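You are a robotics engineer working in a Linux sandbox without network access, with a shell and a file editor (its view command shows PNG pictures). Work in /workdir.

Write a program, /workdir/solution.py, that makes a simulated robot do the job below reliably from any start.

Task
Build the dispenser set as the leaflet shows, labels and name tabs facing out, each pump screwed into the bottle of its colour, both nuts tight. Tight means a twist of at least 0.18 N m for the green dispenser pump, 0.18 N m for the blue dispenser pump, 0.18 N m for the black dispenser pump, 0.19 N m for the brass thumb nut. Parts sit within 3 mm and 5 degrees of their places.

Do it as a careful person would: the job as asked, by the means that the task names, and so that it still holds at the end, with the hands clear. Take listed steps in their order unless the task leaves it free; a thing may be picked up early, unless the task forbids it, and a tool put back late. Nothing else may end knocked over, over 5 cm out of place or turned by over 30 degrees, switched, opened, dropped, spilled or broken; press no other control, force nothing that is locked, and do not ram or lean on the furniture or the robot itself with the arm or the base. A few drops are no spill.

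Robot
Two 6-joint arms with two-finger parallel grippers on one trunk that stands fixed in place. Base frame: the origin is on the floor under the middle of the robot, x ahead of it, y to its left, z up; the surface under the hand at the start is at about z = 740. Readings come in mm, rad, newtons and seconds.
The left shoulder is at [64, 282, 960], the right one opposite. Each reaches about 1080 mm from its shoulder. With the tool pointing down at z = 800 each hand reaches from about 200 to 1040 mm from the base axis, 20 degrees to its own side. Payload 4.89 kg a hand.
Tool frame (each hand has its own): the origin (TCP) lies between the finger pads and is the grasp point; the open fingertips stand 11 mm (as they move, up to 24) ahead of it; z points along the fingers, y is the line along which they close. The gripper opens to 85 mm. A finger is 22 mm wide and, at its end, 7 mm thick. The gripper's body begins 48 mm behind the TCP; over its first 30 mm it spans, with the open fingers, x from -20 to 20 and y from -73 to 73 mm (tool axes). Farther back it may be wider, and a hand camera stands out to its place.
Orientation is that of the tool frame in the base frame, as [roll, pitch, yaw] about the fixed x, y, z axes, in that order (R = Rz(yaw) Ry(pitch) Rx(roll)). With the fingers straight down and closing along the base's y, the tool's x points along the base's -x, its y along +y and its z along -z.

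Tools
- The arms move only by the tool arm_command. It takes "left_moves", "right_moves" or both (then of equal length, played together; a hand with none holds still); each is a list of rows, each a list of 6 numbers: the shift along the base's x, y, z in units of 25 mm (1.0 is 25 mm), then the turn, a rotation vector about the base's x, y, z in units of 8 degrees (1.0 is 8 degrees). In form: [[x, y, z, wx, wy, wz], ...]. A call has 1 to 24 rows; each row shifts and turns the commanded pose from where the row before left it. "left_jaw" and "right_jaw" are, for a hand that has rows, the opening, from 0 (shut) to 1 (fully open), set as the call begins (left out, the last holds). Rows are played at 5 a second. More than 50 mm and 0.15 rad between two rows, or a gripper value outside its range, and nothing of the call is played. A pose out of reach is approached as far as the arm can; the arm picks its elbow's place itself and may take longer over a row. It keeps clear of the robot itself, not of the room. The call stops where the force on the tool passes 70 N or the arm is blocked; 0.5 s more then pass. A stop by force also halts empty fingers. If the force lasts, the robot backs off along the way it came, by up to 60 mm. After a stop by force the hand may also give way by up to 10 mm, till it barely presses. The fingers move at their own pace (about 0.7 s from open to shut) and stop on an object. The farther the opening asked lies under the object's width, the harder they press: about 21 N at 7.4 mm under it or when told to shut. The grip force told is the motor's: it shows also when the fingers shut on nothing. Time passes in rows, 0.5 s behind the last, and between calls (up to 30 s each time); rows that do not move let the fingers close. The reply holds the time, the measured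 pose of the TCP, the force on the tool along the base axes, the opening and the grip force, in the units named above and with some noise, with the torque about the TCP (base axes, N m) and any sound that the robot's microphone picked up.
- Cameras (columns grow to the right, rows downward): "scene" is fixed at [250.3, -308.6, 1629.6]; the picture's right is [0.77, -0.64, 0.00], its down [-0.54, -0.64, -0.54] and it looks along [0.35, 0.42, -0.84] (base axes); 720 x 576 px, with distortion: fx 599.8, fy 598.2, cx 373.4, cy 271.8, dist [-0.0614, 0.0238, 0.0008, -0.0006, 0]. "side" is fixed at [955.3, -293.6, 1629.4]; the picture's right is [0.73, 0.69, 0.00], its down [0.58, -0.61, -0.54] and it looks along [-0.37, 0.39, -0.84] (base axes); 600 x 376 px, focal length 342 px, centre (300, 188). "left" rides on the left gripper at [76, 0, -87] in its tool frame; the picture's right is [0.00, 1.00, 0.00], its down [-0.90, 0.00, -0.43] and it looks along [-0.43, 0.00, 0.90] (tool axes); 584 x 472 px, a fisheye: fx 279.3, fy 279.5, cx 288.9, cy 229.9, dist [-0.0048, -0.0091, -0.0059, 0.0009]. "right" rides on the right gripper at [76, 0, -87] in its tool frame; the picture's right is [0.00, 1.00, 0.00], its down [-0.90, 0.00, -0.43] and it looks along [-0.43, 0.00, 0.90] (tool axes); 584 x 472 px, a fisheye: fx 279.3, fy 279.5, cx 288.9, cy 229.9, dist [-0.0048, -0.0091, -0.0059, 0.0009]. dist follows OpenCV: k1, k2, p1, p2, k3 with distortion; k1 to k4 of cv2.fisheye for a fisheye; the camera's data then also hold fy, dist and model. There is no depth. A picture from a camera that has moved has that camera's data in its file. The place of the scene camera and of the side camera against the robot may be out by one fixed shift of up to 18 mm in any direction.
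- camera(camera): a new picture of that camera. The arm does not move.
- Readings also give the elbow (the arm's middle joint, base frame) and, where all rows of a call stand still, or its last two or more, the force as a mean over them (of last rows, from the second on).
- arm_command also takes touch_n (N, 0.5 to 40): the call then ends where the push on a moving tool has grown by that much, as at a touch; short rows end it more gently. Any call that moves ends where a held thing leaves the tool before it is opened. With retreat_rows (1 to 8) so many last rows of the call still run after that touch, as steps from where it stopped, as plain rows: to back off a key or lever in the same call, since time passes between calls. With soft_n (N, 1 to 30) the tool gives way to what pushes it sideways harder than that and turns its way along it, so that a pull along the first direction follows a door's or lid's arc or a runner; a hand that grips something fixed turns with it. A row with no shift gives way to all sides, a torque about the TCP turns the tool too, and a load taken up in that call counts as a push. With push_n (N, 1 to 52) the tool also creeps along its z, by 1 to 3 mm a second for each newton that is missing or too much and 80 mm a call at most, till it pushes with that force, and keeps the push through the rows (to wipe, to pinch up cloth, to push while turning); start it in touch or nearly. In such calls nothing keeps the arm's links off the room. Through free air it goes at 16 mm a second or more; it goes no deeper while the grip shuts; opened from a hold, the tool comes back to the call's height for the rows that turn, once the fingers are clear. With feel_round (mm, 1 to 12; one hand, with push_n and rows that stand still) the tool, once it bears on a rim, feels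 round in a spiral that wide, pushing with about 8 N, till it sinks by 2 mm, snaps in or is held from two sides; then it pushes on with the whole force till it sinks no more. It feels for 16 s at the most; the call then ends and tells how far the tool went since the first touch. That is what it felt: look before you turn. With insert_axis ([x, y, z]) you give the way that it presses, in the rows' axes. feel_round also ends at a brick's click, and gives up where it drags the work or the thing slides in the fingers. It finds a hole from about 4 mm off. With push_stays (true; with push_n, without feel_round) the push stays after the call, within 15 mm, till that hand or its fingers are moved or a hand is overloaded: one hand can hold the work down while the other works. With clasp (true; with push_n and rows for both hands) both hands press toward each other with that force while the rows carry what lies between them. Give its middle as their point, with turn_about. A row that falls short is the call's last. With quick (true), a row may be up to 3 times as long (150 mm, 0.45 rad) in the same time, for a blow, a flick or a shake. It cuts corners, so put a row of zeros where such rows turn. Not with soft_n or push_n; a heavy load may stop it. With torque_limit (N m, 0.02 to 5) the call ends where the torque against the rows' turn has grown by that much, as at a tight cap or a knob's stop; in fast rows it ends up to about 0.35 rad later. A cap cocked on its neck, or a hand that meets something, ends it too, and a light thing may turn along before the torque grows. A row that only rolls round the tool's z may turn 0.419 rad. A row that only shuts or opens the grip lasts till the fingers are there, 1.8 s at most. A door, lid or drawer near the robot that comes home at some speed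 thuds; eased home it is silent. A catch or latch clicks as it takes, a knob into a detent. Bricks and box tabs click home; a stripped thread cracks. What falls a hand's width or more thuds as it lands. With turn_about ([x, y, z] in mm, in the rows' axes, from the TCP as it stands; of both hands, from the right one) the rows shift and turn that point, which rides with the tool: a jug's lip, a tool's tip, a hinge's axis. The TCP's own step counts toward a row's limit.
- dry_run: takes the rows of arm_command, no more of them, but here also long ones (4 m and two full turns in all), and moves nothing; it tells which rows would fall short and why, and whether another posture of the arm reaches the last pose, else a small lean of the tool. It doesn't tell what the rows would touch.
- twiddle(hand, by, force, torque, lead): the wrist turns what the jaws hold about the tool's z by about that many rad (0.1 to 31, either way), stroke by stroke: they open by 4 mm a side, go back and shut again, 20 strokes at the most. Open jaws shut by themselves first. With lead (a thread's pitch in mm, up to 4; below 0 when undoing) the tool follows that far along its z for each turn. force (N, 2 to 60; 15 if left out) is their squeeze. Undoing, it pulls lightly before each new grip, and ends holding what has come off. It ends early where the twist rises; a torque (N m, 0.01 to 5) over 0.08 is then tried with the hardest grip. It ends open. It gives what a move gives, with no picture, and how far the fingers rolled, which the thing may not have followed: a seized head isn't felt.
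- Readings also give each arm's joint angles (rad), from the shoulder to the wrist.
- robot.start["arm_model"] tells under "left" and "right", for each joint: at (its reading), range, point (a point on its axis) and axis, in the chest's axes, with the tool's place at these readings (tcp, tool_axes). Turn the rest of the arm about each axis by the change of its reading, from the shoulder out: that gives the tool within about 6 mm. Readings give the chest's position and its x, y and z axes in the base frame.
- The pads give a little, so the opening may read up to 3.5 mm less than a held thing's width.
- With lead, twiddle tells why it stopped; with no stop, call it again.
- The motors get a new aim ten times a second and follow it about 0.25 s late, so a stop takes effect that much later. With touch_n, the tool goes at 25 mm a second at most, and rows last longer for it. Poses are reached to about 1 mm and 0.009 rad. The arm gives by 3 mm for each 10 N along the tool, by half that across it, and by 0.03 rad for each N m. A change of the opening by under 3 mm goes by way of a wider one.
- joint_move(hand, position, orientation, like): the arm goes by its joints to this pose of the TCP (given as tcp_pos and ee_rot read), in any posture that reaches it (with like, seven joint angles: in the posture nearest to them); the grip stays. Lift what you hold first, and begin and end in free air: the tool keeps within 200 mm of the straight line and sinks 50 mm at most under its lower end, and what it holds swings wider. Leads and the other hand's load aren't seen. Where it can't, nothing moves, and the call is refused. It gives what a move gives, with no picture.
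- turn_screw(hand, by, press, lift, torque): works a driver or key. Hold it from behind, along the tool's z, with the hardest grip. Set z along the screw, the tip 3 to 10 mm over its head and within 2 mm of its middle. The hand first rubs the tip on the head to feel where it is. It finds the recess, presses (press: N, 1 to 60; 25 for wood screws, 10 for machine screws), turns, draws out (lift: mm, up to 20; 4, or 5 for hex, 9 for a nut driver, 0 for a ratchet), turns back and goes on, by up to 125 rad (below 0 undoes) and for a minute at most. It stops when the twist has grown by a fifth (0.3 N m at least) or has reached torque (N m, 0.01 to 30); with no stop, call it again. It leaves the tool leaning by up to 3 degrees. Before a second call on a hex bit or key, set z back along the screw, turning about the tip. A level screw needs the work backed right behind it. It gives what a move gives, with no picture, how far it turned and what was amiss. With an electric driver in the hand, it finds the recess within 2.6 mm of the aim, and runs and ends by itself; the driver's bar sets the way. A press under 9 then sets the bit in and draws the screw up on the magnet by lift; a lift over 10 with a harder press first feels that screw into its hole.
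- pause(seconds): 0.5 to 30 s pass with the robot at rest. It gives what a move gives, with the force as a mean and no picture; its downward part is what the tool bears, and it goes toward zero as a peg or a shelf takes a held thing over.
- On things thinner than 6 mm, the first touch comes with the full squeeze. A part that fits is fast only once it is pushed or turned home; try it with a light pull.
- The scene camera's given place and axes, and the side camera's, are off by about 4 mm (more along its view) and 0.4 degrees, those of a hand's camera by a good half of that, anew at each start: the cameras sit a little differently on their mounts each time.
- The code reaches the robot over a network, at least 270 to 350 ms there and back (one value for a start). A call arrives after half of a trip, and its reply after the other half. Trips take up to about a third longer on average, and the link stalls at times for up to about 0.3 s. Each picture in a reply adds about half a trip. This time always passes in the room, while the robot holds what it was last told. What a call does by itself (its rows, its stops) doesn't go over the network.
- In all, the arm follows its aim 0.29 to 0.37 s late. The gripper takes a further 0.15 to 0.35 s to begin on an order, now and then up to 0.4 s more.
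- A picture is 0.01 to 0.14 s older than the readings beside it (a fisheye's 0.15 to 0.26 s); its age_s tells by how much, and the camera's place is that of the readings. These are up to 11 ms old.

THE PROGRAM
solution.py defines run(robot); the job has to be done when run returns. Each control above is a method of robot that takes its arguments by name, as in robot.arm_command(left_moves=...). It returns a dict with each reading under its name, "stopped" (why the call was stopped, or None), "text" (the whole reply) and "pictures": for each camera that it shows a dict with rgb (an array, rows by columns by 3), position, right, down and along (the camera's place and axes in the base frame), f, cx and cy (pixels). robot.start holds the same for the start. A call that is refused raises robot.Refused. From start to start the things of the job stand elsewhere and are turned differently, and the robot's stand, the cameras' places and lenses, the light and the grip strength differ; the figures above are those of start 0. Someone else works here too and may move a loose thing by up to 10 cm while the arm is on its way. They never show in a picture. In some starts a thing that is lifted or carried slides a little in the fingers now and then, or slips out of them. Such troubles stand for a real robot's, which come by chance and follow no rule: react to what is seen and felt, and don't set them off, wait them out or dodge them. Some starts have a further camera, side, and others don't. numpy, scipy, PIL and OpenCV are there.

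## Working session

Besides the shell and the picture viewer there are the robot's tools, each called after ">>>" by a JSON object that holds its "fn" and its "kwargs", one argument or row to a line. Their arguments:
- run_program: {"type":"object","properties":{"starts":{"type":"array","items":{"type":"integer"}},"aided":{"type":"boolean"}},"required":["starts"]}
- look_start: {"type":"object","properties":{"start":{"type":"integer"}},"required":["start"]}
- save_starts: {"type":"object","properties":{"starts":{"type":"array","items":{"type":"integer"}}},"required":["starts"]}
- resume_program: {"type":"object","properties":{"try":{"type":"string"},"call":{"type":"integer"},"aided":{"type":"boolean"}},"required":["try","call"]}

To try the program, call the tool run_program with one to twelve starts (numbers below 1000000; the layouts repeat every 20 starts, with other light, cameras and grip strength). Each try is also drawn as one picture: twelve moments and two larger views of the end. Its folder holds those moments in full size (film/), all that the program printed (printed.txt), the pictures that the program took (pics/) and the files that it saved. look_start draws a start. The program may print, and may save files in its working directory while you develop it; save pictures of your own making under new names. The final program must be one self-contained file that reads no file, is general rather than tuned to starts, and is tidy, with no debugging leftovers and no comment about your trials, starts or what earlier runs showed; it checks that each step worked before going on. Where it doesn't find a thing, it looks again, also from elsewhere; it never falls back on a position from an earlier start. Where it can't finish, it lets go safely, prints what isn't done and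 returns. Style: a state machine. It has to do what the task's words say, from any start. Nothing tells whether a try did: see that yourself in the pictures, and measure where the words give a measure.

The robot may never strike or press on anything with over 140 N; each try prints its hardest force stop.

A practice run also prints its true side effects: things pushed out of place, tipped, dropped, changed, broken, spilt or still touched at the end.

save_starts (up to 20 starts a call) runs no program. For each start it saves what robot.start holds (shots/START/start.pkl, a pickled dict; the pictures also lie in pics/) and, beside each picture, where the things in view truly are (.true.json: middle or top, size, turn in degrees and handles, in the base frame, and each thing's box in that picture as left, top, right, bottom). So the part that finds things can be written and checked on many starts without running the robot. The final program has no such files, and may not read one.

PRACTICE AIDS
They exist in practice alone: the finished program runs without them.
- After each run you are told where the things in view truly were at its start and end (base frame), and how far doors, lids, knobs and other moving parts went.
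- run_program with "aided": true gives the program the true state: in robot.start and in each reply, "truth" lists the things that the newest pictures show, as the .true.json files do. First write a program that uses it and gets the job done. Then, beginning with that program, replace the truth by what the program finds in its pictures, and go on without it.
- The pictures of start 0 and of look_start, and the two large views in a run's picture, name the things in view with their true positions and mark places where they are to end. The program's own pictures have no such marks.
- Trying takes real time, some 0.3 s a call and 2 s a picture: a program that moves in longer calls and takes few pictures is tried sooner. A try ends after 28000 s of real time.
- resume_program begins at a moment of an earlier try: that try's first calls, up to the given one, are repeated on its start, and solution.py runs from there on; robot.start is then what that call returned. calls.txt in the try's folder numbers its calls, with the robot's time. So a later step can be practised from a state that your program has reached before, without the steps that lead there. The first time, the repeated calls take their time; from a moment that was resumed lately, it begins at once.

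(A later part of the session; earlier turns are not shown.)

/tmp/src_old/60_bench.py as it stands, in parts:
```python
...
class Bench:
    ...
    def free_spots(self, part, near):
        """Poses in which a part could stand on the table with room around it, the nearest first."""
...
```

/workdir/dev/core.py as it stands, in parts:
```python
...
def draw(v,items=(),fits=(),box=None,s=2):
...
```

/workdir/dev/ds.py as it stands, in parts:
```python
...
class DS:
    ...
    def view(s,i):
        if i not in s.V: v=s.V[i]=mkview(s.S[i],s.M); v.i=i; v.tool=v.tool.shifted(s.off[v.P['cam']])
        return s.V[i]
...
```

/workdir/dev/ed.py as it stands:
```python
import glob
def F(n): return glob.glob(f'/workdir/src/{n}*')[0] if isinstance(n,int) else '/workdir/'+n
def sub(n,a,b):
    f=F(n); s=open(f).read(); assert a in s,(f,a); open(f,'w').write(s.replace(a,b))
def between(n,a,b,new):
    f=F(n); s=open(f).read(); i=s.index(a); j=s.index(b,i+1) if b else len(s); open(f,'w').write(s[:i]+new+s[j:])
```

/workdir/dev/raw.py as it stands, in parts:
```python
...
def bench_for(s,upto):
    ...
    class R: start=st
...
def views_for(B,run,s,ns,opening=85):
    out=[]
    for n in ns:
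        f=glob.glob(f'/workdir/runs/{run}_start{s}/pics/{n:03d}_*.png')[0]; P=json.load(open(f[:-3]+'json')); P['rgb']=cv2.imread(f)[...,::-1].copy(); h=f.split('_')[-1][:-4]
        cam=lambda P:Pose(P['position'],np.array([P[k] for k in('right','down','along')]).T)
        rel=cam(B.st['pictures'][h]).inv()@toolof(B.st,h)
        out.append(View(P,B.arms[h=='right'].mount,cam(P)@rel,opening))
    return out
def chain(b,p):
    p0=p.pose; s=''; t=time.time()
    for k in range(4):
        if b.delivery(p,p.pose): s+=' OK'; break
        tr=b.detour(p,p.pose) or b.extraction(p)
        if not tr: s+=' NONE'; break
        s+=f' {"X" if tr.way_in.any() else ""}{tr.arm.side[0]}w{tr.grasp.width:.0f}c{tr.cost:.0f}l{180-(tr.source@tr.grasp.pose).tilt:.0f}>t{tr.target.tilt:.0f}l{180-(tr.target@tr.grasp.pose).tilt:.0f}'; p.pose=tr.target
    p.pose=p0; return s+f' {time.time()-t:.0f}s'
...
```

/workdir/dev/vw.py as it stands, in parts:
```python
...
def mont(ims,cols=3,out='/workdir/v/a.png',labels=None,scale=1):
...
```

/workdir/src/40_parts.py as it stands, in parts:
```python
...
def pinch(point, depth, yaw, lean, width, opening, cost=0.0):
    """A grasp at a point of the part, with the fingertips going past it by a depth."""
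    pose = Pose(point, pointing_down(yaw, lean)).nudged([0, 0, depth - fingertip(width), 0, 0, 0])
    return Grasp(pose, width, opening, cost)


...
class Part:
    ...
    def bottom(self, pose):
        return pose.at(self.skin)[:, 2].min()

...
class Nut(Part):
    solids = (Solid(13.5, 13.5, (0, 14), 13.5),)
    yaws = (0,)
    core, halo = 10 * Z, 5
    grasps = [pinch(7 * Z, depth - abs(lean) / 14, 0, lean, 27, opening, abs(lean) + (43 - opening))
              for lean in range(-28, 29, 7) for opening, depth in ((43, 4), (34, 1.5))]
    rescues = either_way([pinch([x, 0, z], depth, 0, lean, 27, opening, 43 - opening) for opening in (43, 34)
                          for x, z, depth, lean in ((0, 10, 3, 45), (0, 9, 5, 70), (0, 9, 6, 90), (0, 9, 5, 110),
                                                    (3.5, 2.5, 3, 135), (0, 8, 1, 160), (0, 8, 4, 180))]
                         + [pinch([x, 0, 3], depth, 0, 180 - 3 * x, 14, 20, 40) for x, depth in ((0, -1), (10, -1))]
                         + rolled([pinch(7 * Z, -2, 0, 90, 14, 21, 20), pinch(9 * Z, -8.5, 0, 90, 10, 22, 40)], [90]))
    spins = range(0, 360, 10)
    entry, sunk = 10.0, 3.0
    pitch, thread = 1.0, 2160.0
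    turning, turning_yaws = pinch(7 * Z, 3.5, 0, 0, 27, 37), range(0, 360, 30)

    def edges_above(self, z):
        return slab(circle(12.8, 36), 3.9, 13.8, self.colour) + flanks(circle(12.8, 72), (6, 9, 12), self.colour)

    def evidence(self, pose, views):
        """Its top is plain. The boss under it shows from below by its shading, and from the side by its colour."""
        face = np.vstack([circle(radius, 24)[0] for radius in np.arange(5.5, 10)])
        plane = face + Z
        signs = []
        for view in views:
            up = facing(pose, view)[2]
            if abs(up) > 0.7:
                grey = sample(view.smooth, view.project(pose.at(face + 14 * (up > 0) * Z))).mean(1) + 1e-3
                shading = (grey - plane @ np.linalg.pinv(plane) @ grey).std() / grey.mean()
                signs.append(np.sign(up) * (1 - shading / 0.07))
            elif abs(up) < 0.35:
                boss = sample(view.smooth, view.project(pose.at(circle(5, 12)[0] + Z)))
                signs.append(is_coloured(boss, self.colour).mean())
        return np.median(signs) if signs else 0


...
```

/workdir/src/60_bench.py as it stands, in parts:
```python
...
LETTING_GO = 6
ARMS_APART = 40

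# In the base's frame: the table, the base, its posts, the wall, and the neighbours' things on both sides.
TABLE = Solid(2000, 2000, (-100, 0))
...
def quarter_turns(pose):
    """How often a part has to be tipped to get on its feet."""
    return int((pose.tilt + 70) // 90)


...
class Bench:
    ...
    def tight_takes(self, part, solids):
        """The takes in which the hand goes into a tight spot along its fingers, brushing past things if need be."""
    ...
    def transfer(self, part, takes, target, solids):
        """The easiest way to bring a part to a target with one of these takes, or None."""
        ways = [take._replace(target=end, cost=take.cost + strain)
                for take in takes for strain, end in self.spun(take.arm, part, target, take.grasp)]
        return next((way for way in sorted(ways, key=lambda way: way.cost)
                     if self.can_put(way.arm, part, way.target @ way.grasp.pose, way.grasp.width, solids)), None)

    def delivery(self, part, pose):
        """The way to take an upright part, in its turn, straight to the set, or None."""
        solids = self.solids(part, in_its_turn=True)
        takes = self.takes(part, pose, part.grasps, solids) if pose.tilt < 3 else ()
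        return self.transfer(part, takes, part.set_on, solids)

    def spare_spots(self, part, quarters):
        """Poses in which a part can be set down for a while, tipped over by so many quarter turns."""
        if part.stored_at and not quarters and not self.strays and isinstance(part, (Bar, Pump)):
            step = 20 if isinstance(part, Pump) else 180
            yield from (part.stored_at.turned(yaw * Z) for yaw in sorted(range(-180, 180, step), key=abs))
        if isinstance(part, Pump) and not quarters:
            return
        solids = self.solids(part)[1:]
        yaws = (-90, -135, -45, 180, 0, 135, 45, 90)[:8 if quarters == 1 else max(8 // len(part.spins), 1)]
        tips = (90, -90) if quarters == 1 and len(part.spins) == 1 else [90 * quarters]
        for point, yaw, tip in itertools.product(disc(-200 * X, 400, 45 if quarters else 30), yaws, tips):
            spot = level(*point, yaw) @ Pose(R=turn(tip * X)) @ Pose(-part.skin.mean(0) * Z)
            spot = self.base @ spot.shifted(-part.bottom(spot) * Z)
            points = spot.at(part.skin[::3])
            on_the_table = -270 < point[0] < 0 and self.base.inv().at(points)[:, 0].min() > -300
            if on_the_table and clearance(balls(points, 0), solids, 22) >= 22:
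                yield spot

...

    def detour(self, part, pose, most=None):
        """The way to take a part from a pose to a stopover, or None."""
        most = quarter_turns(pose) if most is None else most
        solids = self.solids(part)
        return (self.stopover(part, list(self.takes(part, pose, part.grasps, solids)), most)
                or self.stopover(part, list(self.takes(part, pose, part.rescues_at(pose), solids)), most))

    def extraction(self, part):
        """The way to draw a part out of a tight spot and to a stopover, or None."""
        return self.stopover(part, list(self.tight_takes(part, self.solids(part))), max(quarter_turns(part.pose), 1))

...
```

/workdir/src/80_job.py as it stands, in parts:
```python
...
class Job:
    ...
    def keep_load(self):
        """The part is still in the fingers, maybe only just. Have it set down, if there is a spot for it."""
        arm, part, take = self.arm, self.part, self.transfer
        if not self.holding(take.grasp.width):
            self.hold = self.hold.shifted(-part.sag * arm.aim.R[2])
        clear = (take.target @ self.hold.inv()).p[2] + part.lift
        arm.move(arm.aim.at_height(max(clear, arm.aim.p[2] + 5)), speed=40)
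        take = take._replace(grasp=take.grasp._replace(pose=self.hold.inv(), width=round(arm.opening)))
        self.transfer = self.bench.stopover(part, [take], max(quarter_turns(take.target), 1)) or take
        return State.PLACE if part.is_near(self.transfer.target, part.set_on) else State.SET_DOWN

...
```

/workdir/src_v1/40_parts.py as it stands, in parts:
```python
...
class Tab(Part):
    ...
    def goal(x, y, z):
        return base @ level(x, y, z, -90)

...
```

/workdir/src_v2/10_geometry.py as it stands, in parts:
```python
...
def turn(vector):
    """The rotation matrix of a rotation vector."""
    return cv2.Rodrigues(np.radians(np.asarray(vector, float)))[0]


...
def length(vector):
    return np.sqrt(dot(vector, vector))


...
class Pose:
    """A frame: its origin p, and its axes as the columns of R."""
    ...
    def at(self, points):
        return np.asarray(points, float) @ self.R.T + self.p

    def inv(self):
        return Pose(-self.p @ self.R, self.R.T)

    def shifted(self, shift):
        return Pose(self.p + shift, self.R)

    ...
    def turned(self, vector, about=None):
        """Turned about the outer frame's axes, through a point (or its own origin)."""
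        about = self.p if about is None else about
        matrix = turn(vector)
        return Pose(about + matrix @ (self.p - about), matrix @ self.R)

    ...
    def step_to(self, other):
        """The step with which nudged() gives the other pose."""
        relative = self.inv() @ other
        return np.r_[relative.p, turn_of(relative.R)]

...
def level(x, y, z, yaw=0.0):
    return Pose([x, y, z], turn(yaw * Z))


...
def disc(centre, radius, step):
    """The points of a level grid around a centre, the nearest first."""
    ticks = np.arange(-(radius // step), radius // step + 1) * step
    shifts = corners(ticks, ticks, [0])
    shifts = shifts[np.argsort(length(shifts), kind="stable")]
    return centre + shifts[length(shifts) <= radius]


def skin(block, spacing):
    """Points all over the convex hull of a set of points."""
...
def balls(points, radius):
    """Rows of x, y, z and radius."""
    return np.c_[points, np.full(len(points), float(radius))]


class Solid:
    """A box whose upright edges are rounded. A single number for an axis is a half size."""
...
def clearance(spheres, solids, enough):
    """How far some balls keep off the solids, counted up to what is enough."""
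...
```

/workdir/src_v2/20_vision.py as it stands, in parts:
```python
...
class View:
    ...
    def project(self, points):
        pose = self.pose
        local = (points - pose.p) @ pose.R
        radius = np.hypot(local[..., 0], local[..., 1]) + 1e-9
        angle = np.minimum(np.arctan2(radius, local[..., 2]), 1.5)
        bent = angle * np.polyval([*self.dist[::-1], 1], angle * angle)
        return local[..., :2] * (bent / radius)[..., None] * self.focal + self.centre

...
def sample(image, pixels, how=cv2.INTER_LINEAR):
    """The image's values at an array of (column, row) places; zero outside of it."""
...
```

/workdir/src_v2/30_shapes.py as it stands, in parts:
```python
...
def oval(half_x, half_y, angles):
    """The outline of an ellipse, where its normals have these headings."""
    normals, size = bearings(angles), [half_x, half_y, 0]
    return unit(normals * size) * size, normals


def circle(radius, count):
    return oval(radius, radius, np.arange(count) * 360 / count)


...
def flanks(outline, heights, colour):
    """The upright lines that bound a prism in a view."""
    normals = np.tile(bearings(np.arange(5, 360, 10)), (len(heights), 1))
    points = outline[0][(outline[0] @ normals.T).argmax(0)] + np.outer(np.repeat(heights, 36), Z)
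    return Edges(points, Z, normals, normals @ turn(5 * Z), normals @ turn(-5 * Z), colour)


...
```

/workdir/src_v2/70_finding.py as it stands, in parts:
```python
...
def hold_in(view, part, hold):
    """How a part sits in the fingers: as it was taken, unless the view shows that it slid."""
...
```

```bash
cd /workdir/dev && python3 - <<'E'
from ed import *
sub(40,"""                         + [pinch([x, 0, 3], depth, 0, 180 - 3 * x, 14, 20, 40) for x, depth in ((0, -1), (10, -1))]
""","""                         + [pinch([x, 0, z], 0, 0, lean, 14, 20, 40)
                            for x, z, lean in ((0, 3.5, 180), (9, -2, 150), (8, -4, 135), (5.5, -6, 120))]
""")
sub(40,"solids = (Solid(13.5, 13.5, (0, 14), 13.5),)","solids = (Solid(13.5, 13.5, (4, 14), 13.5), Solid(7, 7, (0, 4), 7))")
sub(40,"""            elif abs(up) < 0.35:
                boss = sample(view.smooth, view.project(pose.at(circle(5, 12)[0] + Z)))""","""            elif abs(up) < 0.45:
                boss = sample(view.smooth, view.project(pose.at(circle(6.5, 24)[0] + 0.5 * Z)))""")
between(60,"    def spare_spots(self","    def detour(",'''    def free_spots(self, part, attitudes, step):
        """Poses of a part on the open table, with its axes in any of these attitudes; from the middle outwards."""
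        solids = self.solids(part)[1:]
        for point, axes in itertools.product(disc(-200 * X, 400, step), attitudes):
            spot = Pose(point, axes) @ Pose(-part.skin.mean(0) * Z)
            spot = self.base @ spot.shifted(-part.bottom(spot) * Z)
            points = spot.at(part.skin[::3])
            on_the_table = -270 < point[0] < 0 and self.base.inv().at(points)[:, 0].min() > -300
            if on_the_table and clearance(balls(points, 0), solids, 22) >= 22:
                yield spot

    def spare_spots(self, part, quarters):
        """Poses in which a part can be set down for a while, tipped over by so many quarter turns."""
        if part.stored_at and not quarters and not self.strays and isinstance(part, (Bar, Pump)):
            step = 20 if isinstance(part, Pump) else 180
            yield from (part.stored_at.turned(yaw * Z) for yaw in sorted(range(-180, 180, step), key=abs))
        yaws = YAWS[:8 if quarters == 1 else max(8 // len(part.spins), 1)]
        tips = (90, -90) if quarters == 1 and len(part.spins) == 1 else [90 * quarters]
        if quarters or not isinstance(part, Pump):
            attitudes = [turn(yaw * Z) @ turn(tip * X) for yaw in yaws for tip in tips]
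            yield from self.free_spots(part, attitudes, 45 if quarters else 30)

    def stopover(self, part, takes, most):
        """The way, with one of these takes, to a spare spot from which the part gets on: to the set, or by
        at most so many quarter turns to its feet. None if there is none."""
        for quarters in range(most + 1) if takes else ():
            ways = self.transfers(part, takes, self.spare_spots(part, quarters))
            for way in itertools.islice(ways, 10 if quarters else 40):
                beside = (way.target.turned(3 * side * Z, way.target.at(part.middle)).shifted(3 * side * (X + Y))
                          for side in (-1, 1))
                if all(self.detour(part, pose, quarters - 1) if quarters else self.delivery(part, pose)
                       for pose in beside):
                    return way
        return None

    def transfers(self, part, takes, spots):
        """The ways, with one of these takes, to the first of the spots."""
        solids = self.solids(part)
        return filter(None, (self.transfer(part, takes, spot, solids) for spot in itertools.islice(spots, 96)))

    def into_the_open(self, part, pose, takes):
        """The way, with one of these takes, to a stopover, or else to put the part on a free spot as it lies."""
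        spots = self.free_spots(part, [turn((yaw + 90) * Z) @ pose.R for yaw in YAWS], 45)
        return self.stopover(part, takes, max(quarter_turns(pose), 1)) or next(self.transfers(part, takes, spots), None)

''')
sub(60,"""        return self.stopover(part, list(self.tight_takes(part, self.solids(part))), max(quarter_turns(part.pose), 1))""",
"""        return self.into_the_open(part, part.pose, list(self.tight_takes(part, self.solids(part))))""")
sub(60,"The way to draw a part out of a tight spot and to a stopover, or None.","The way to draw a part out of a tight spot, or None.")
sub(60,"ARMS_APART = 40\n","ARMS_APART = 40\nYAWS = (-90, -135, -45, 180, 0, 135, 45, 90)\n")
sub(80,"self.transfer = self.bench.stopover(part, [take], max(quarter_turns(take.target), 1)) or take","self.transfer = self.bench.into_the_open(part, arm.aim @ self.hold, [take]) or take")
E
cd ..; export OMP_NUM_THREADS=1 OPENBLAS_NUM_THREADS=1; python3 dev/raw.py
```

```text
[758.5, -132.7, 780.9] yaw -117.6 tilt 90.0  Xrw14c134l34>t90l30 rw27c41l45>t0l45 OK 8s
[638.6, 51.1, 740.0] yaw -0.4 tilt 0.0 0.20732250828875184
[649.3, 61.8, 740.0] yaw -8.3 tilt 0.0 0.5786195190099008
[645.1, 211.9, 792.2] yaw -177.3 tilt 90.0  Xrw38c-27l6>t90l6 lw38c91l42>t0l48 OK 7s
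```

```bash
cd /workdir && cat > dev/mc.py <<'E'
from raw import *
def rest(p,r):
    if isinstance(p,Bottle): return turn(r.choice([90,-90])*X)
    if isinstance(p,Nut): return turn(r.choice([0,90,180,31])*X)
    if isinstance(p,Tab): return turn(r.choice([90,-90])*X)
    if isinstance(p,Pump): s=r.choice([1,-1]); return turn(84*s*X)@turn(-s*35*Z)
    return np.eye(3)
def sample_case(seed,idx):
    r=np.random.default_rng(seed); s=int(r.integers(20)); i=int(r.choice(idx)); B=bench_for(s,i); p=B.parts[i]; p.taken=True; so=B.solids(p)[1:]
    while True:
        q=Pose([r.uniform(-300,70),r.uniform(-400,380),0],turn(r.uniform(0,360)*Z)@rest(p,r))@Pose(-p.skin.mean(0)*Z)
        if isinstance(p,(Bar,Trough)): q=level(r.uniform(-300,-100),r.uniform(-100,100),0,r.normal(-90,20))
        q=B.base@q.shifted(-p.bottom(q)*Z); P=q.at(p.skin)
        if clearance(balls(P,0),so,5)>=0 and B.base.inv().at(P)[:,0].mean()>-310: break
    p.pose=q; return s,B,p
if __name__=='__main__':
  idx=eval(sys.argv[1])
  for seed in range(int(sys.argv[2]),int(sys.argv[3])):
    s,B,p=sample_case(seed,idx); c=chain(B,p)
    print(seed,'L%d'%s,p.name,(p.pose.at(p.skin.mean(0))-B.base.p).round()[:2],round(p.pose.tilt),c,flush=True)
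E
export OMP_NUM_THREADS=1 OPENBLAS_NUM_THREADS=1
(timeout 270 python3 dev/mc.py "[0,1,2]" 0 60 > /tmp/mc_b.txt; timeout 270 python3 dev/mc.py "[4,5]" 0 60 > /tmp/mc_n.txt) & (timeout 270 python3 dev/mc.py "[6,7,8]" 0 60 > /tmp/mc_p.txt;  timeout 270 python3 dev/mc.py "[3,9,10,11,12]" 0 60 > /tmp/mc_t.txt); wait; for f in /tmp/mc_?.txt; do echo $f $(wc -l < $f) X:$(grep -c " X" $f); grep -v " OK " $f; done
```

```text
/tmp/mc_b.txt 42 X:0
26 L17 blue bottle [ -41. -216.] 90  NONE 2s
/tmp/mc_n.txt 55 X:3
21 L6 right nut [ 63. -70.] 180  NONE 3s
39 L19 right nut [ 48. 120.] 90  NONE 2s
52 L19 right nut [ 58. -89.] 180  NONE 3s
/tmp/mc_p.txt 33 X:0
/tmp/mc_t.txt 60 X:7
19 L11 black name tab [  41. -187.] 90  NONE 0s
34 L1 locking bar [-121.  -75.] 0  NONE 1s
37 L3 blue name tab [ -55. -345.] 90  NONE 0s
47 L1 blue name tab [-182. -242.] 90  NONE 0s
```

```bash
cd /workdir && cat dev/h1.py; cat > dev/r4.py <<'E'
from raw import *
ims=[]
for s,n,i,w in ((508,109,0,38),(508,159,1,30),(508,317,2,25),(508,427,2,38),(509,154,1,38),(509,197,2,25)):
    B=bench_for(s,i); p=B.parts[i]; v=views_for(B,'018',s,[n],w)[0]
    g=min((g for g in p.grasps),key=lambda g:length((p.goal@g.pose).step_to(v.tool)[3:]))
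    hold=g.pose.inv()
    if w<38: hold=hold.shifted(-p.sag*v.tool.R[2])
    h=hold_in(v,p,hold); print(s,n,h is hold,hold.step_to(h))
    ims.append(draw(v,[(p.edges+flanks(oval(*p.BAND, np.arange(0, 360, 5)), range(0, 80, 4), "glass"),v.tool@h)],box=(v.tool.at(40*Z),125),s=2))
mont(ims,3)
E
export OMP_NUM_THREADS=1 OPENBLAS_NUM_THREADS=1; python3 dev/r4.py
```

```text
import re,glob,numpy as np,sys
np.set_printoptions(precision=1,suppress=True,linewidth=200)
rows=[]
for f in sorted(sum((glob.glob(f'/workdir/runs/{r}_*/log.txt') for r in sys.argv[1:]),[])):
    L=open(f).read().split('\n')
    for i,l in enumerate(L):
        m=re.match(r"#(\d+)\s+BELIEF held( SLID)? q (\S+) \S+ n (\d+) (.*?) \[.*TRUE \(\[(.*?)\] yaw (\S+) tilt \S+ (\d+)\)",l)
        if m:
            h=re.search(r"HOLDFIT \[(.*?)\] EXP \[(.*?)\] yaw (\S+)",L[i+1])
            fit=np.array(h[1].split(),float); e=np.array(h[2].split(','),float); t=np.array(m[6].split(','),float); a=np.radians(float(h[3]))
            d=t-e; d=np.array([d[0]*np.cos(a)+d[1]*np.sin(a),-d[0]*np.sin(a)+d[1]*np.cos(a),d[2]])
            rows.append((m[5].split()[-1],f.split('/')[3],m[1],bool(m[2]),float(m[3]),int(m[4]),fit,d,int(m[8]),m[5]))
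for k in sorted(set(r[0] for r in rows)):
    R=[r for r in rows if r[0]==k]; F=np.array([r[6] for r in R]); D=np.array([r[7] for r in R]); mf=np.median(F,0); md=np.median(D,0)
    print(k,len(R),'fit med',mf,'mad',1.5*np.median(abs(F-mf),0),'true med',md,'q',np.percentile([r[4] for r in R],[5,50])*100,'n',np.percentile([r[5] for r in R],[5,50]))
    for r in R:
        if r[3] or abs(r[6]-mf)[:3].max()>1.6 or abs(r[7]-md).max()>1.6 or r[8]>1: print('   ',r[1][:3],r[1][9:],r[2],r[9].split()[0],'SLID'*r[3],r[4],r[5],r[6],'T',r[7],r[8])
508 109 True [0. 0. 0. 0. 0. 0.]
508 159 False [ 6.56 -2.43  2.29 -0.71 -0.75  0.14]
508 317 True [0. 0. 0. 0. 0. 0.]
508 427 True [0. 0. 0. 0. 0. 0.]
509 154 True [0. 0. 0. 0. 0. 0.]
509 197 False [-80.38  -0.61  26.93  -0.25  39.25   0.12]
```

View /workdir/v/a.png

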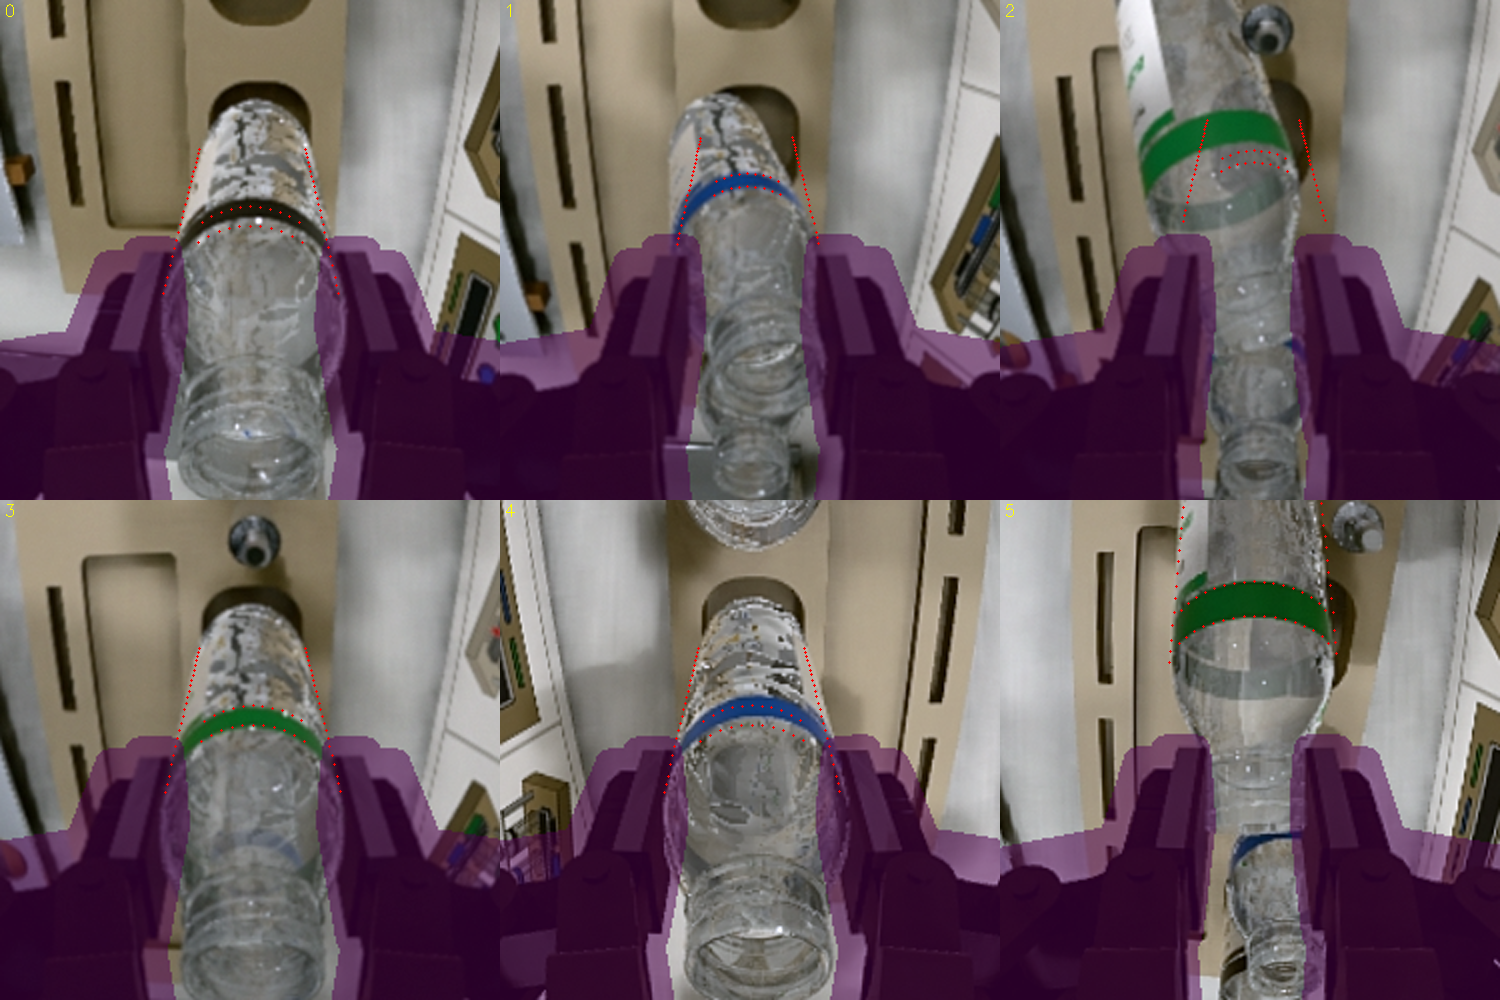

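```bash
cd /workdir; wc -l src/*.py; cat src/60_bench.py
```

```text
   240 src/10_geometry.py
   311 src/20_vision.py
    93 src/30_shapes.py
   329 src/40_parts.py
   184 src/50_arm.py
   294 src/60_bench.py
   114 src/70_finding.py
   626 src/80_job.py
  2191 total
# --------------------------------------------------------------------------
# The bench: what stands where, and how a hand gets past it
# --------------------------------------------------------------------------

# way_in: from the grasp to where the hand comes down, if it has to go the rest along its fingers.
Transfer = namedtuple("Transfer", "arm grasp source target cost way_in")

LETTING_GO = 6
ARMS_APART = 40
YAWS = (-90, -135, -45, 180, 0, 135, 45, 90)

# In the base's frame: the table, the base, its posts, the wall, and the neighbours' things on both sides.
TABLE = Solid(2000, 2000, (-100, 0))
PLINTH = (Solid((-92, -65), 146, (0, BASE_TOP)), Solid((-65, -29), 146, (0, 26)), Solid((-29, 32), 146, (0, BASE_TOP)),
          Solid((-65, -29), (-146, -111), (0, BASE_TOP)), Solid((-65, -29), (111, 146), (0, BASE_TOP)))
FIXTURES = (TABLE, *PLINTH,
            *(Solid(radius, radius, (0, top), radius, level(0, y, 0))
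              for y in (-POST_Y, POST_Y) for radius, top in ((6, 114), (3, 130))),
            Solid((300, 500), 2000, 2000),
            Solid((-150, 300), (480, 2000), (0, 110)), Solid((-250, 300), (-2000, -490), (0, 40)))
WORK_AREA = ((-350, 170), (-500, 460))
WELL_ON_THE_TABLE = Solid((-270, 60), (-420, 380), 1000)

# Sideways shifts by which a way may leave its start, and from which it may come to its end.
DEPARTURES = (-70 * X, -140 * X, -210 * X, 110 * Y, -110 * Y)
ARRIVALS = (-70 * X, -140 * X, 110 * Y, -110 * Y, 110 * (Y - X), 110 * (-Y - X))


def quarter_turns(pose):
    """How often a part has to be tipped to get on its feet."""
    return int((pose.tilt + 70) // 90)


def stairs(arm, track, raised, toll, most):
    """A level track, stepping over what is in its way, and its toll. None if it is blocked or too dear."""
    last, total = raised(track[0]) or track[0], 0.0
    way = [last]
    for a, b in zip(track, track[1:]):
        for pose in arm.line(a, b, 75):
            pose = raised(pose.at_height(max(last.p[2] - 40, a.p[2])))
            if not pose or total > most:
                return None
            if -1 < last.p[2] - pose.p[2] < 30:
                pose = pose.at_height(last.p[2])
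            else:
                way += [min(last, pose, key=lambda end: end.p[2]).at_height(end.p[2]) for end in (last, pose)]
            last, total = pose, total + toll(pose) * length(last.step_to(pose))
        way.append(b.at_height(last.p[2]))
    return (way, total) if total < most else None


class Bench:
    def __init__(self, base, arms):
        self.base, self.arms = base, arms
        self.table = base.p[2]
        self.parts = leaflet_parts(base)
        self.fixtures = [solid.moved(base) for solid in FIXTURES]
        self.strays = []

    def move_base(self, base):
        """The base has slid, and with it the goals and all that sits in them. Gives that motion."""
        motion, self.base = base @ self.base.inv(), base
        self.fixtures = [solid.moved(base) for solid in FIXTURES]
        for part in self.parts:
            part.goal = motion @ part.goal
            if part.seated:
                part.pose = motion @ part.pose
        return motion

    def partner(self, part, kind):
        return next(other for other in self.parts if isinstance(other, kind) and other.colour == part.colour)

    def leaflets(self):
        """The row of leaning leaflets behind the base, with a gap wherever a part has stood in it."""
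        places = [self.base.inv().at(part.stored_at.p) for part in self.parts if part.stored_at]
        cuts = [-900] + [y + side for y in sorted(y for x, y, _ in places if x > 85) for side in (-85, 85)] + [900]
        frame = self.base @ Pose([82, 0, 0], turn(30 * Y))
        return [Solid((-4, 150), span, (0, 320), 0, frame) for span in zip(cuts[::2], cuts[1::2]) if span[0] < span[1]]

    def solids(self, *without, in_its_turn=False):
        """All that is in the way but for some parts, now or when the turn of the first of them has come."""
        solids = self.fixtures + self.leaflets() + self.strays
        built = self.parts[:self.parts.index(without[0])] if in_its_turn else ()
        for part in self.parts:
            pose = part.goal if part in built and not part.seated else part.pose
            if part.stored_at:
                solids += [solid.moved(part.stored_at) for solid in part.stand]
            if pose and part not in without:
                solids += [solid.moved(pose) for solid in part.solids]
        return solids

    def decoys(self, part):
        """The solids of the other parts that are of this one's colour all over."""
        return [solid.moved(other.pose) for other in self.parts for solid in other.solids
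                if other.pose and other is not part and other.colour == part.colour and not isinstance(other, Bottle)]

    def room(self, arm, tool, hand, solids, enough):
        """How far an arm, with these balls for its hand, keeps off the solids and the other arm."""
        other = self.arms[arm is self.arms[0]]
        limbs, hand = arm.limbs(tool), np.c_[tool.at(hand[:, :3]), hand[:, 3]]
        own = np.vstack([limbs, balls(hand[::20, :3], 20)])
        foreign = np.vstack([other.limbs(other.parking), balls([other.parking.at(-80 * Z)], 125)])
        apart = (length(own[:, None, :3] - foreign[:, :3]) - own[:, 3:] - foreign[:, 3]).min()
        return min(apart - ARMS_APART, clearance(hand, solids, enough), clearance(limbs[11:], solids, enough))

    def can_descend(self, arm, tool, opening, rise, solids):
        """Whether the hand can come down to a pose from that far above it."""
        poses = (backed_off(tool, z) for z in np.linspace(0, rise, int(rise / 15) + 2))
        return (arm.reaches(tool) and arm.reaches(backed_off(tool, rise))
                and all(self.room(arm, pose, hand_balls(opening), solids, 1.0) >= 0 for pose in poses))

    def hazard(self, point, solids):
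        """How bad it would be to lose a load at a point: it is best carried low, over the open table."""
        local = self.base.inv().at(point)
        free = max(clearance(balls([[*point[:2], self.table + BASE_TOP]], 0), solids, 30), 0)
        return (local[2] + 20) * (3 - free / 15 + np.clip(WELL_ON_THE_TABLE.distance(local) / 10, 0, 20))

    def route(self, arm, target, hand, solids, lowest, toll=lambda pose: 0):
        """Poses to move through to a target, on the clear way whose poses cost the least toll."""
        start = arm.aim.at_height(max(arm.aim.p[2], lowest))
        end = target.at_height(start.p[2])
        firsts, lasts = ([pose, *filter(arm.reaches, map(pose.shifted, shifts))]
                         for pose, shifts in ((start, DEPARTURES), (end, ARRIVALS)))

        def raised(pose, wanted):
            """The pose, as much higher as it needs to keep off things. Near the way's ends less room will do."""
            for height in np.arange(pose.p[2], max(pose.p[2], self.table + 380) + 1, 20):
                pose, ends = pose.at_height(height), (tool.at_height(max(tool.p[2], height)) for tool in (start, target))
                needed = min(wanted, *(0.3 * length(pose.step_to(tool)) for tool in ends))
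                if self.room(arm, arm.within_reach(pose), hand, solids, wanted) >= needed:
                    return pose
            return None

        for wanted in (14.0, 7.0, 2.0):
            best, least, lift = None, np.inf, functools.partial(raised, wanted=wanted)
            for first, last in itertools.product(firsts, lasts):
                if least > 0:
                    best, least = stairs(arm, [start, first, last, end], lift, toll, least) or (best, least)
            if best:
                return best + [target]
        raise Setback(f"the {arm.side} hand has no clear way")

    def lookout(self, arm, point, distance, bearing, slant, screens):
        """A free pose from which a point is seen about as asked, past the screens, and how much was conceded."""
        solids, choices = self.solids(), []
        headings = (bearing, 0.75 * bearing, 0.5 * bearing, bearing + 35, bearing - 35)
        slants = (slant, slant + 12, slant - 15, slant + 25)
        for (i, bearing), (j, slant), k in itertools.product(enumerate(headings), enumerate(slants), range(3)):
            tool = viewpoint(point, distance + 40 * k, bearing, slant)
            line = balls(np.linspace(point, tool.at(CAMERA), 30)[3:], 9)
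            choices.append((6 * i + 3 * j + k + 35 * (clearance(line, screens, 0) < 0), tool))
        for conceded, tool in sorted(choices, key=lambda choice: choice[0]):
            if arm.reaches(tool) and self.room(arm, tool, hand_balls(85), solids, 15) >= 15:
                return tool, conceded
        return None, 70

    @staticmethod
    def spun(arm, part, pose, grasp):
        """A pose in all the spins in which the arm reaches that grasp, after their strain; the easiest first."""
        poses = [pose @ level(0, 0, 0, spin) for spin in part.spins]
        ways = [(arm.strain(pose @ grasp.pose), pose) for pose in poses]
        return sorted((way for way in ways if way[0] < np.inf), key=lambda way: way[0])

    @staticmethod
    def way_out(part, pose, solids):
        """The least shift along its tube after which a fallen pump can be lifted straight up."""
        if isinstance(part, Pump) and pose.tilt > 3:
            points, lifts = pose.at(part.skin[::2]), np.outer(np.arange(20, 130, 5), Z)
            untouched = [solid for solid in solids if solid.distance(points).min() > -3]
            for draw in sorted(range(-120 * (pose.tilt > 80), 141, 20), key=abs):
                shift = np.maximum(draw * pose.R[:, 2], [-np.inf, -np.inf, 0.15 * abs(draw)])
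                drawn, lifted = (balls((points + way[:, None]).reshape(-1, 3), 0)
                                 for way in (np.linspace(0, shift, 8), shift + lifts))
                if clearance(lifted, solids, 3) >= 3 and clearance(drawn, untouched, 0) > -4:
                    return shift
        return np.zeros(3)

    def reachable(self, part, pose, grasps):
        """For each grasp and arm, the takes of a part from a pose that are within reach. They have no target yet."""
        for grasp, arm in itertools.product(grasps, self.arms):
            yield [Transfer(arm, grasp, source, None, grasp.cost + strain + 20 * part.failures(source @ grasp.pose),
                            np.zeros(3)) for strain, source in self.spun(arm, part, pose, grasp)]

    def takes(self, part, pose, grasps, solids):
        """The takes in which the hand comes down on a part from above."""
        around, way_out = solids + [solid.moved(pose) for solid in part.solids], self.way_out(part, pose, solids)
        for takes in self.reachable(part, pose, grasps):
            for take in takes:
                tool = take.source @ take.grasp.pose
                if (self.can_descend(take.arm, tool, take.grasp.opening, part.lift + 40, around)
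                        and all(self.can_put(take.arm, part, tool.shifted(share * way_out), take.grasp.width, solids)
                                for share in (1, 0.5) if way_out.any())):
                    yield take
                    break

    def tight_takes(self, part, solids):
        """The takes in which the hand goes into a tight spot along its fingers, brushing past things if need be."""
        around = solids + [solid.moved(part.pose) for solid in part.solids]
        for take in itertools.chain(*self.reachable(part, part.pose, part.grasps + part.rescues_at(part.pose))):
            tool, hand = take.source @ take.grasp.pose, hand_balls(take.grasp.opening)
            way_in = -50 * tool.R[:, 2]
            gaps = (self.room(take.arm, tool.shifted(share * way_in), hand, around, 1) for share in (0, 0.2, 0.4, 0.7))
            gaps = list(itertools.takewhile(lambda gap: gap > -3.5, gaps))
            if len(gaps) == 4 and self.can_descend(take.arm, tool.shifted(way_in), take.grasp.opening, 90, around):
                yield take._replace(cost=take.cost - 30 * min(gaps), way_in=way_in)

    def can_put(self, arm, part, tool, width, solids):
        return self.can_descend(arm, tool.shifted(2.5 * Z), width + LETTING_GO, max(part.lift + 7, 55), solids)

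    def transfer(self, part, takes, target, solids):
        """The easiest way to bring a part to a target with one of these takes, or None."""
        ways = [take._replace(target=end, cost=take.cost + strain)
                for take in takes for strain, end in self.spun(take.arm, part, target, take.grasp)]
        return next((way for way in sorted(ways, key=lambda way: way.cost)
                     if self.can_put(way.arm, part, way.target @ way.grasp.pose, way.grasp.width, solids)), None)

    def delivery(self, part, pose):
        """The way to take an upright part, in its turn, straight to the set, or None."""
        solids = self.solids(part, in_its_turn=True)
        takes = self.takes(part, pose, part.grasps, solids) if pose.tilt < 3 else ()
        return self.transfer(part, takes, part.set_on, solids)

    def free_spots(self, part, attitudes, step):
        """Poses of a part on the open table, with its axes in any of these attitudes; from the middle outwards."""
        solids = self.solids(part)[1:]
        for point, axes in itertools.product(disc(-200 * X, 400, step), attitudes):
            spot = Pose(point, axes) @ Pose(-part.skin.mean(0) * Z)
            spot = self.base @ spot.shifted(-part.bottom(spot) * Z)
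            points = spot.at(part.skin[::3])
            on_the_table = -270 < point[0] < 0 and self.base.inv().at(points)[:, 0].min() > -300
            if on_the_table and clearance(balls(points, 0), solids, 22) >= 22:
                yield spot

    def spare_spots(self, part, quarters):
        """Poses in which a part can be set down for a while, tipped over by so many quarter turns."""
        if part.stored_at and not quarters and not self.strays and isinstance(part, (Bar, Pump)):
            step = 20 if isinstance(part, Pump) else 180
            yield from (part.stored_at.turned(yaw * Z) for yaw in sorted(range(-180, 180, step), key=abs))
        yaws = YAWS[:8 if quarters == 1 else max(8 // len(part.spins), 1)]
        tips = (90, -90) if quarters == 1 and len(part.spins) == 1 else [90 * quarters]
        if quarters or not isinstance(part, Pump):
            attitudes = [turn(yaw * Z) @ turn(tip * X) for yaw in yaws for tip in tips]
            yield from self.free_spots(part, attitudes, 45 if quarters else 30)

    def stopover(self, part, takes, most):
        """The way, with one of these takes, to a spare spot from which the part gets on: to the set, or by
        at most so many quarter turns to its feet. None if there is none."""
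        for quarters in range(most + 1) if takes else ():
            ways = self.transfers(part, takes, self.spare_spots(part, quarters))
            for way in itertools.islice(ways, 10 if quarters else 40):
                beside = (way.target.turned(3 * side * Z, way.target.at(part.middle)).shifted(3 * side * (X + Y))
                          for side in (-1, 1))
                if all(self.detour(part, pose, quarters - 1) if quarters else self.delivery(part, pose)
                       for pose in beside):
                    return way
        return None

    def transfers(self, part, takes, spots):
        """The ways, with one of these takes, to the first of the spots."""
        solids = self.solids(part)
        return filter(None, (self.transfer(part, takes, spot, solids) for spot in itertools.islice(spots, 96)))

    def into_the_open(self, part, pose, takes):
        """The way, with one of these takes, to a stopover, or else to put the part on a free spot as it lies."""
        spots = self.free_spots(part, [turn((yaw + 90) * Z) @ pose.R for yaw in YAWS], 45)
        return self.stopover(part, takes, max(quarter_turns(pose), 1)) or next(self.transfers(part, takes, spots), None)

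    def detour(self, part, pose, most=None):
        """The way to take a part from a pose to a stopover, or None."""
        most = quarter_turns(pose) if most is None else most
        solids = self.solids(part)
        return (self.stopover(part, list(self.takes(part, pose, part.grasps, solids)), most)
                or self.stopover(part, list(self.takes(part, pose, part.rescues_at(pose), solids)), most))

    def extraction(self, part):
        """The way to draw a part out of a tight spot, or None."""
        return self.into_the_open(part, part.pose, list(self.tight_takes(part, self.solids(part))))

    def would_be_hemmed_in(self, part):
        """Whether a part has to be moved aside before the parts ahead of it go in."""
        return bool(part.pose and not part.seated
                    and not any(self.takes(part, part.pose, part.grasps, self.solids(part, in_its_turn=True)))
                    and self.detour(part, part.pose))

    def mark_hindrance(self, part):
        """See whether a loose part that can be moved aside keeps the hands from this one."""
        for other in self.parts:
            if other is not part and other.pose and not other.seated and length(other.pose.p - part.pose.p) < 200:
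                takes = self.takes(part, part.pose, part.grasps + part.rescues_at(part.pose), self.solids(part, other))
                if any(takes) and self.detour(other, other.pose):
                    other.in_the_way = True
                    return
```

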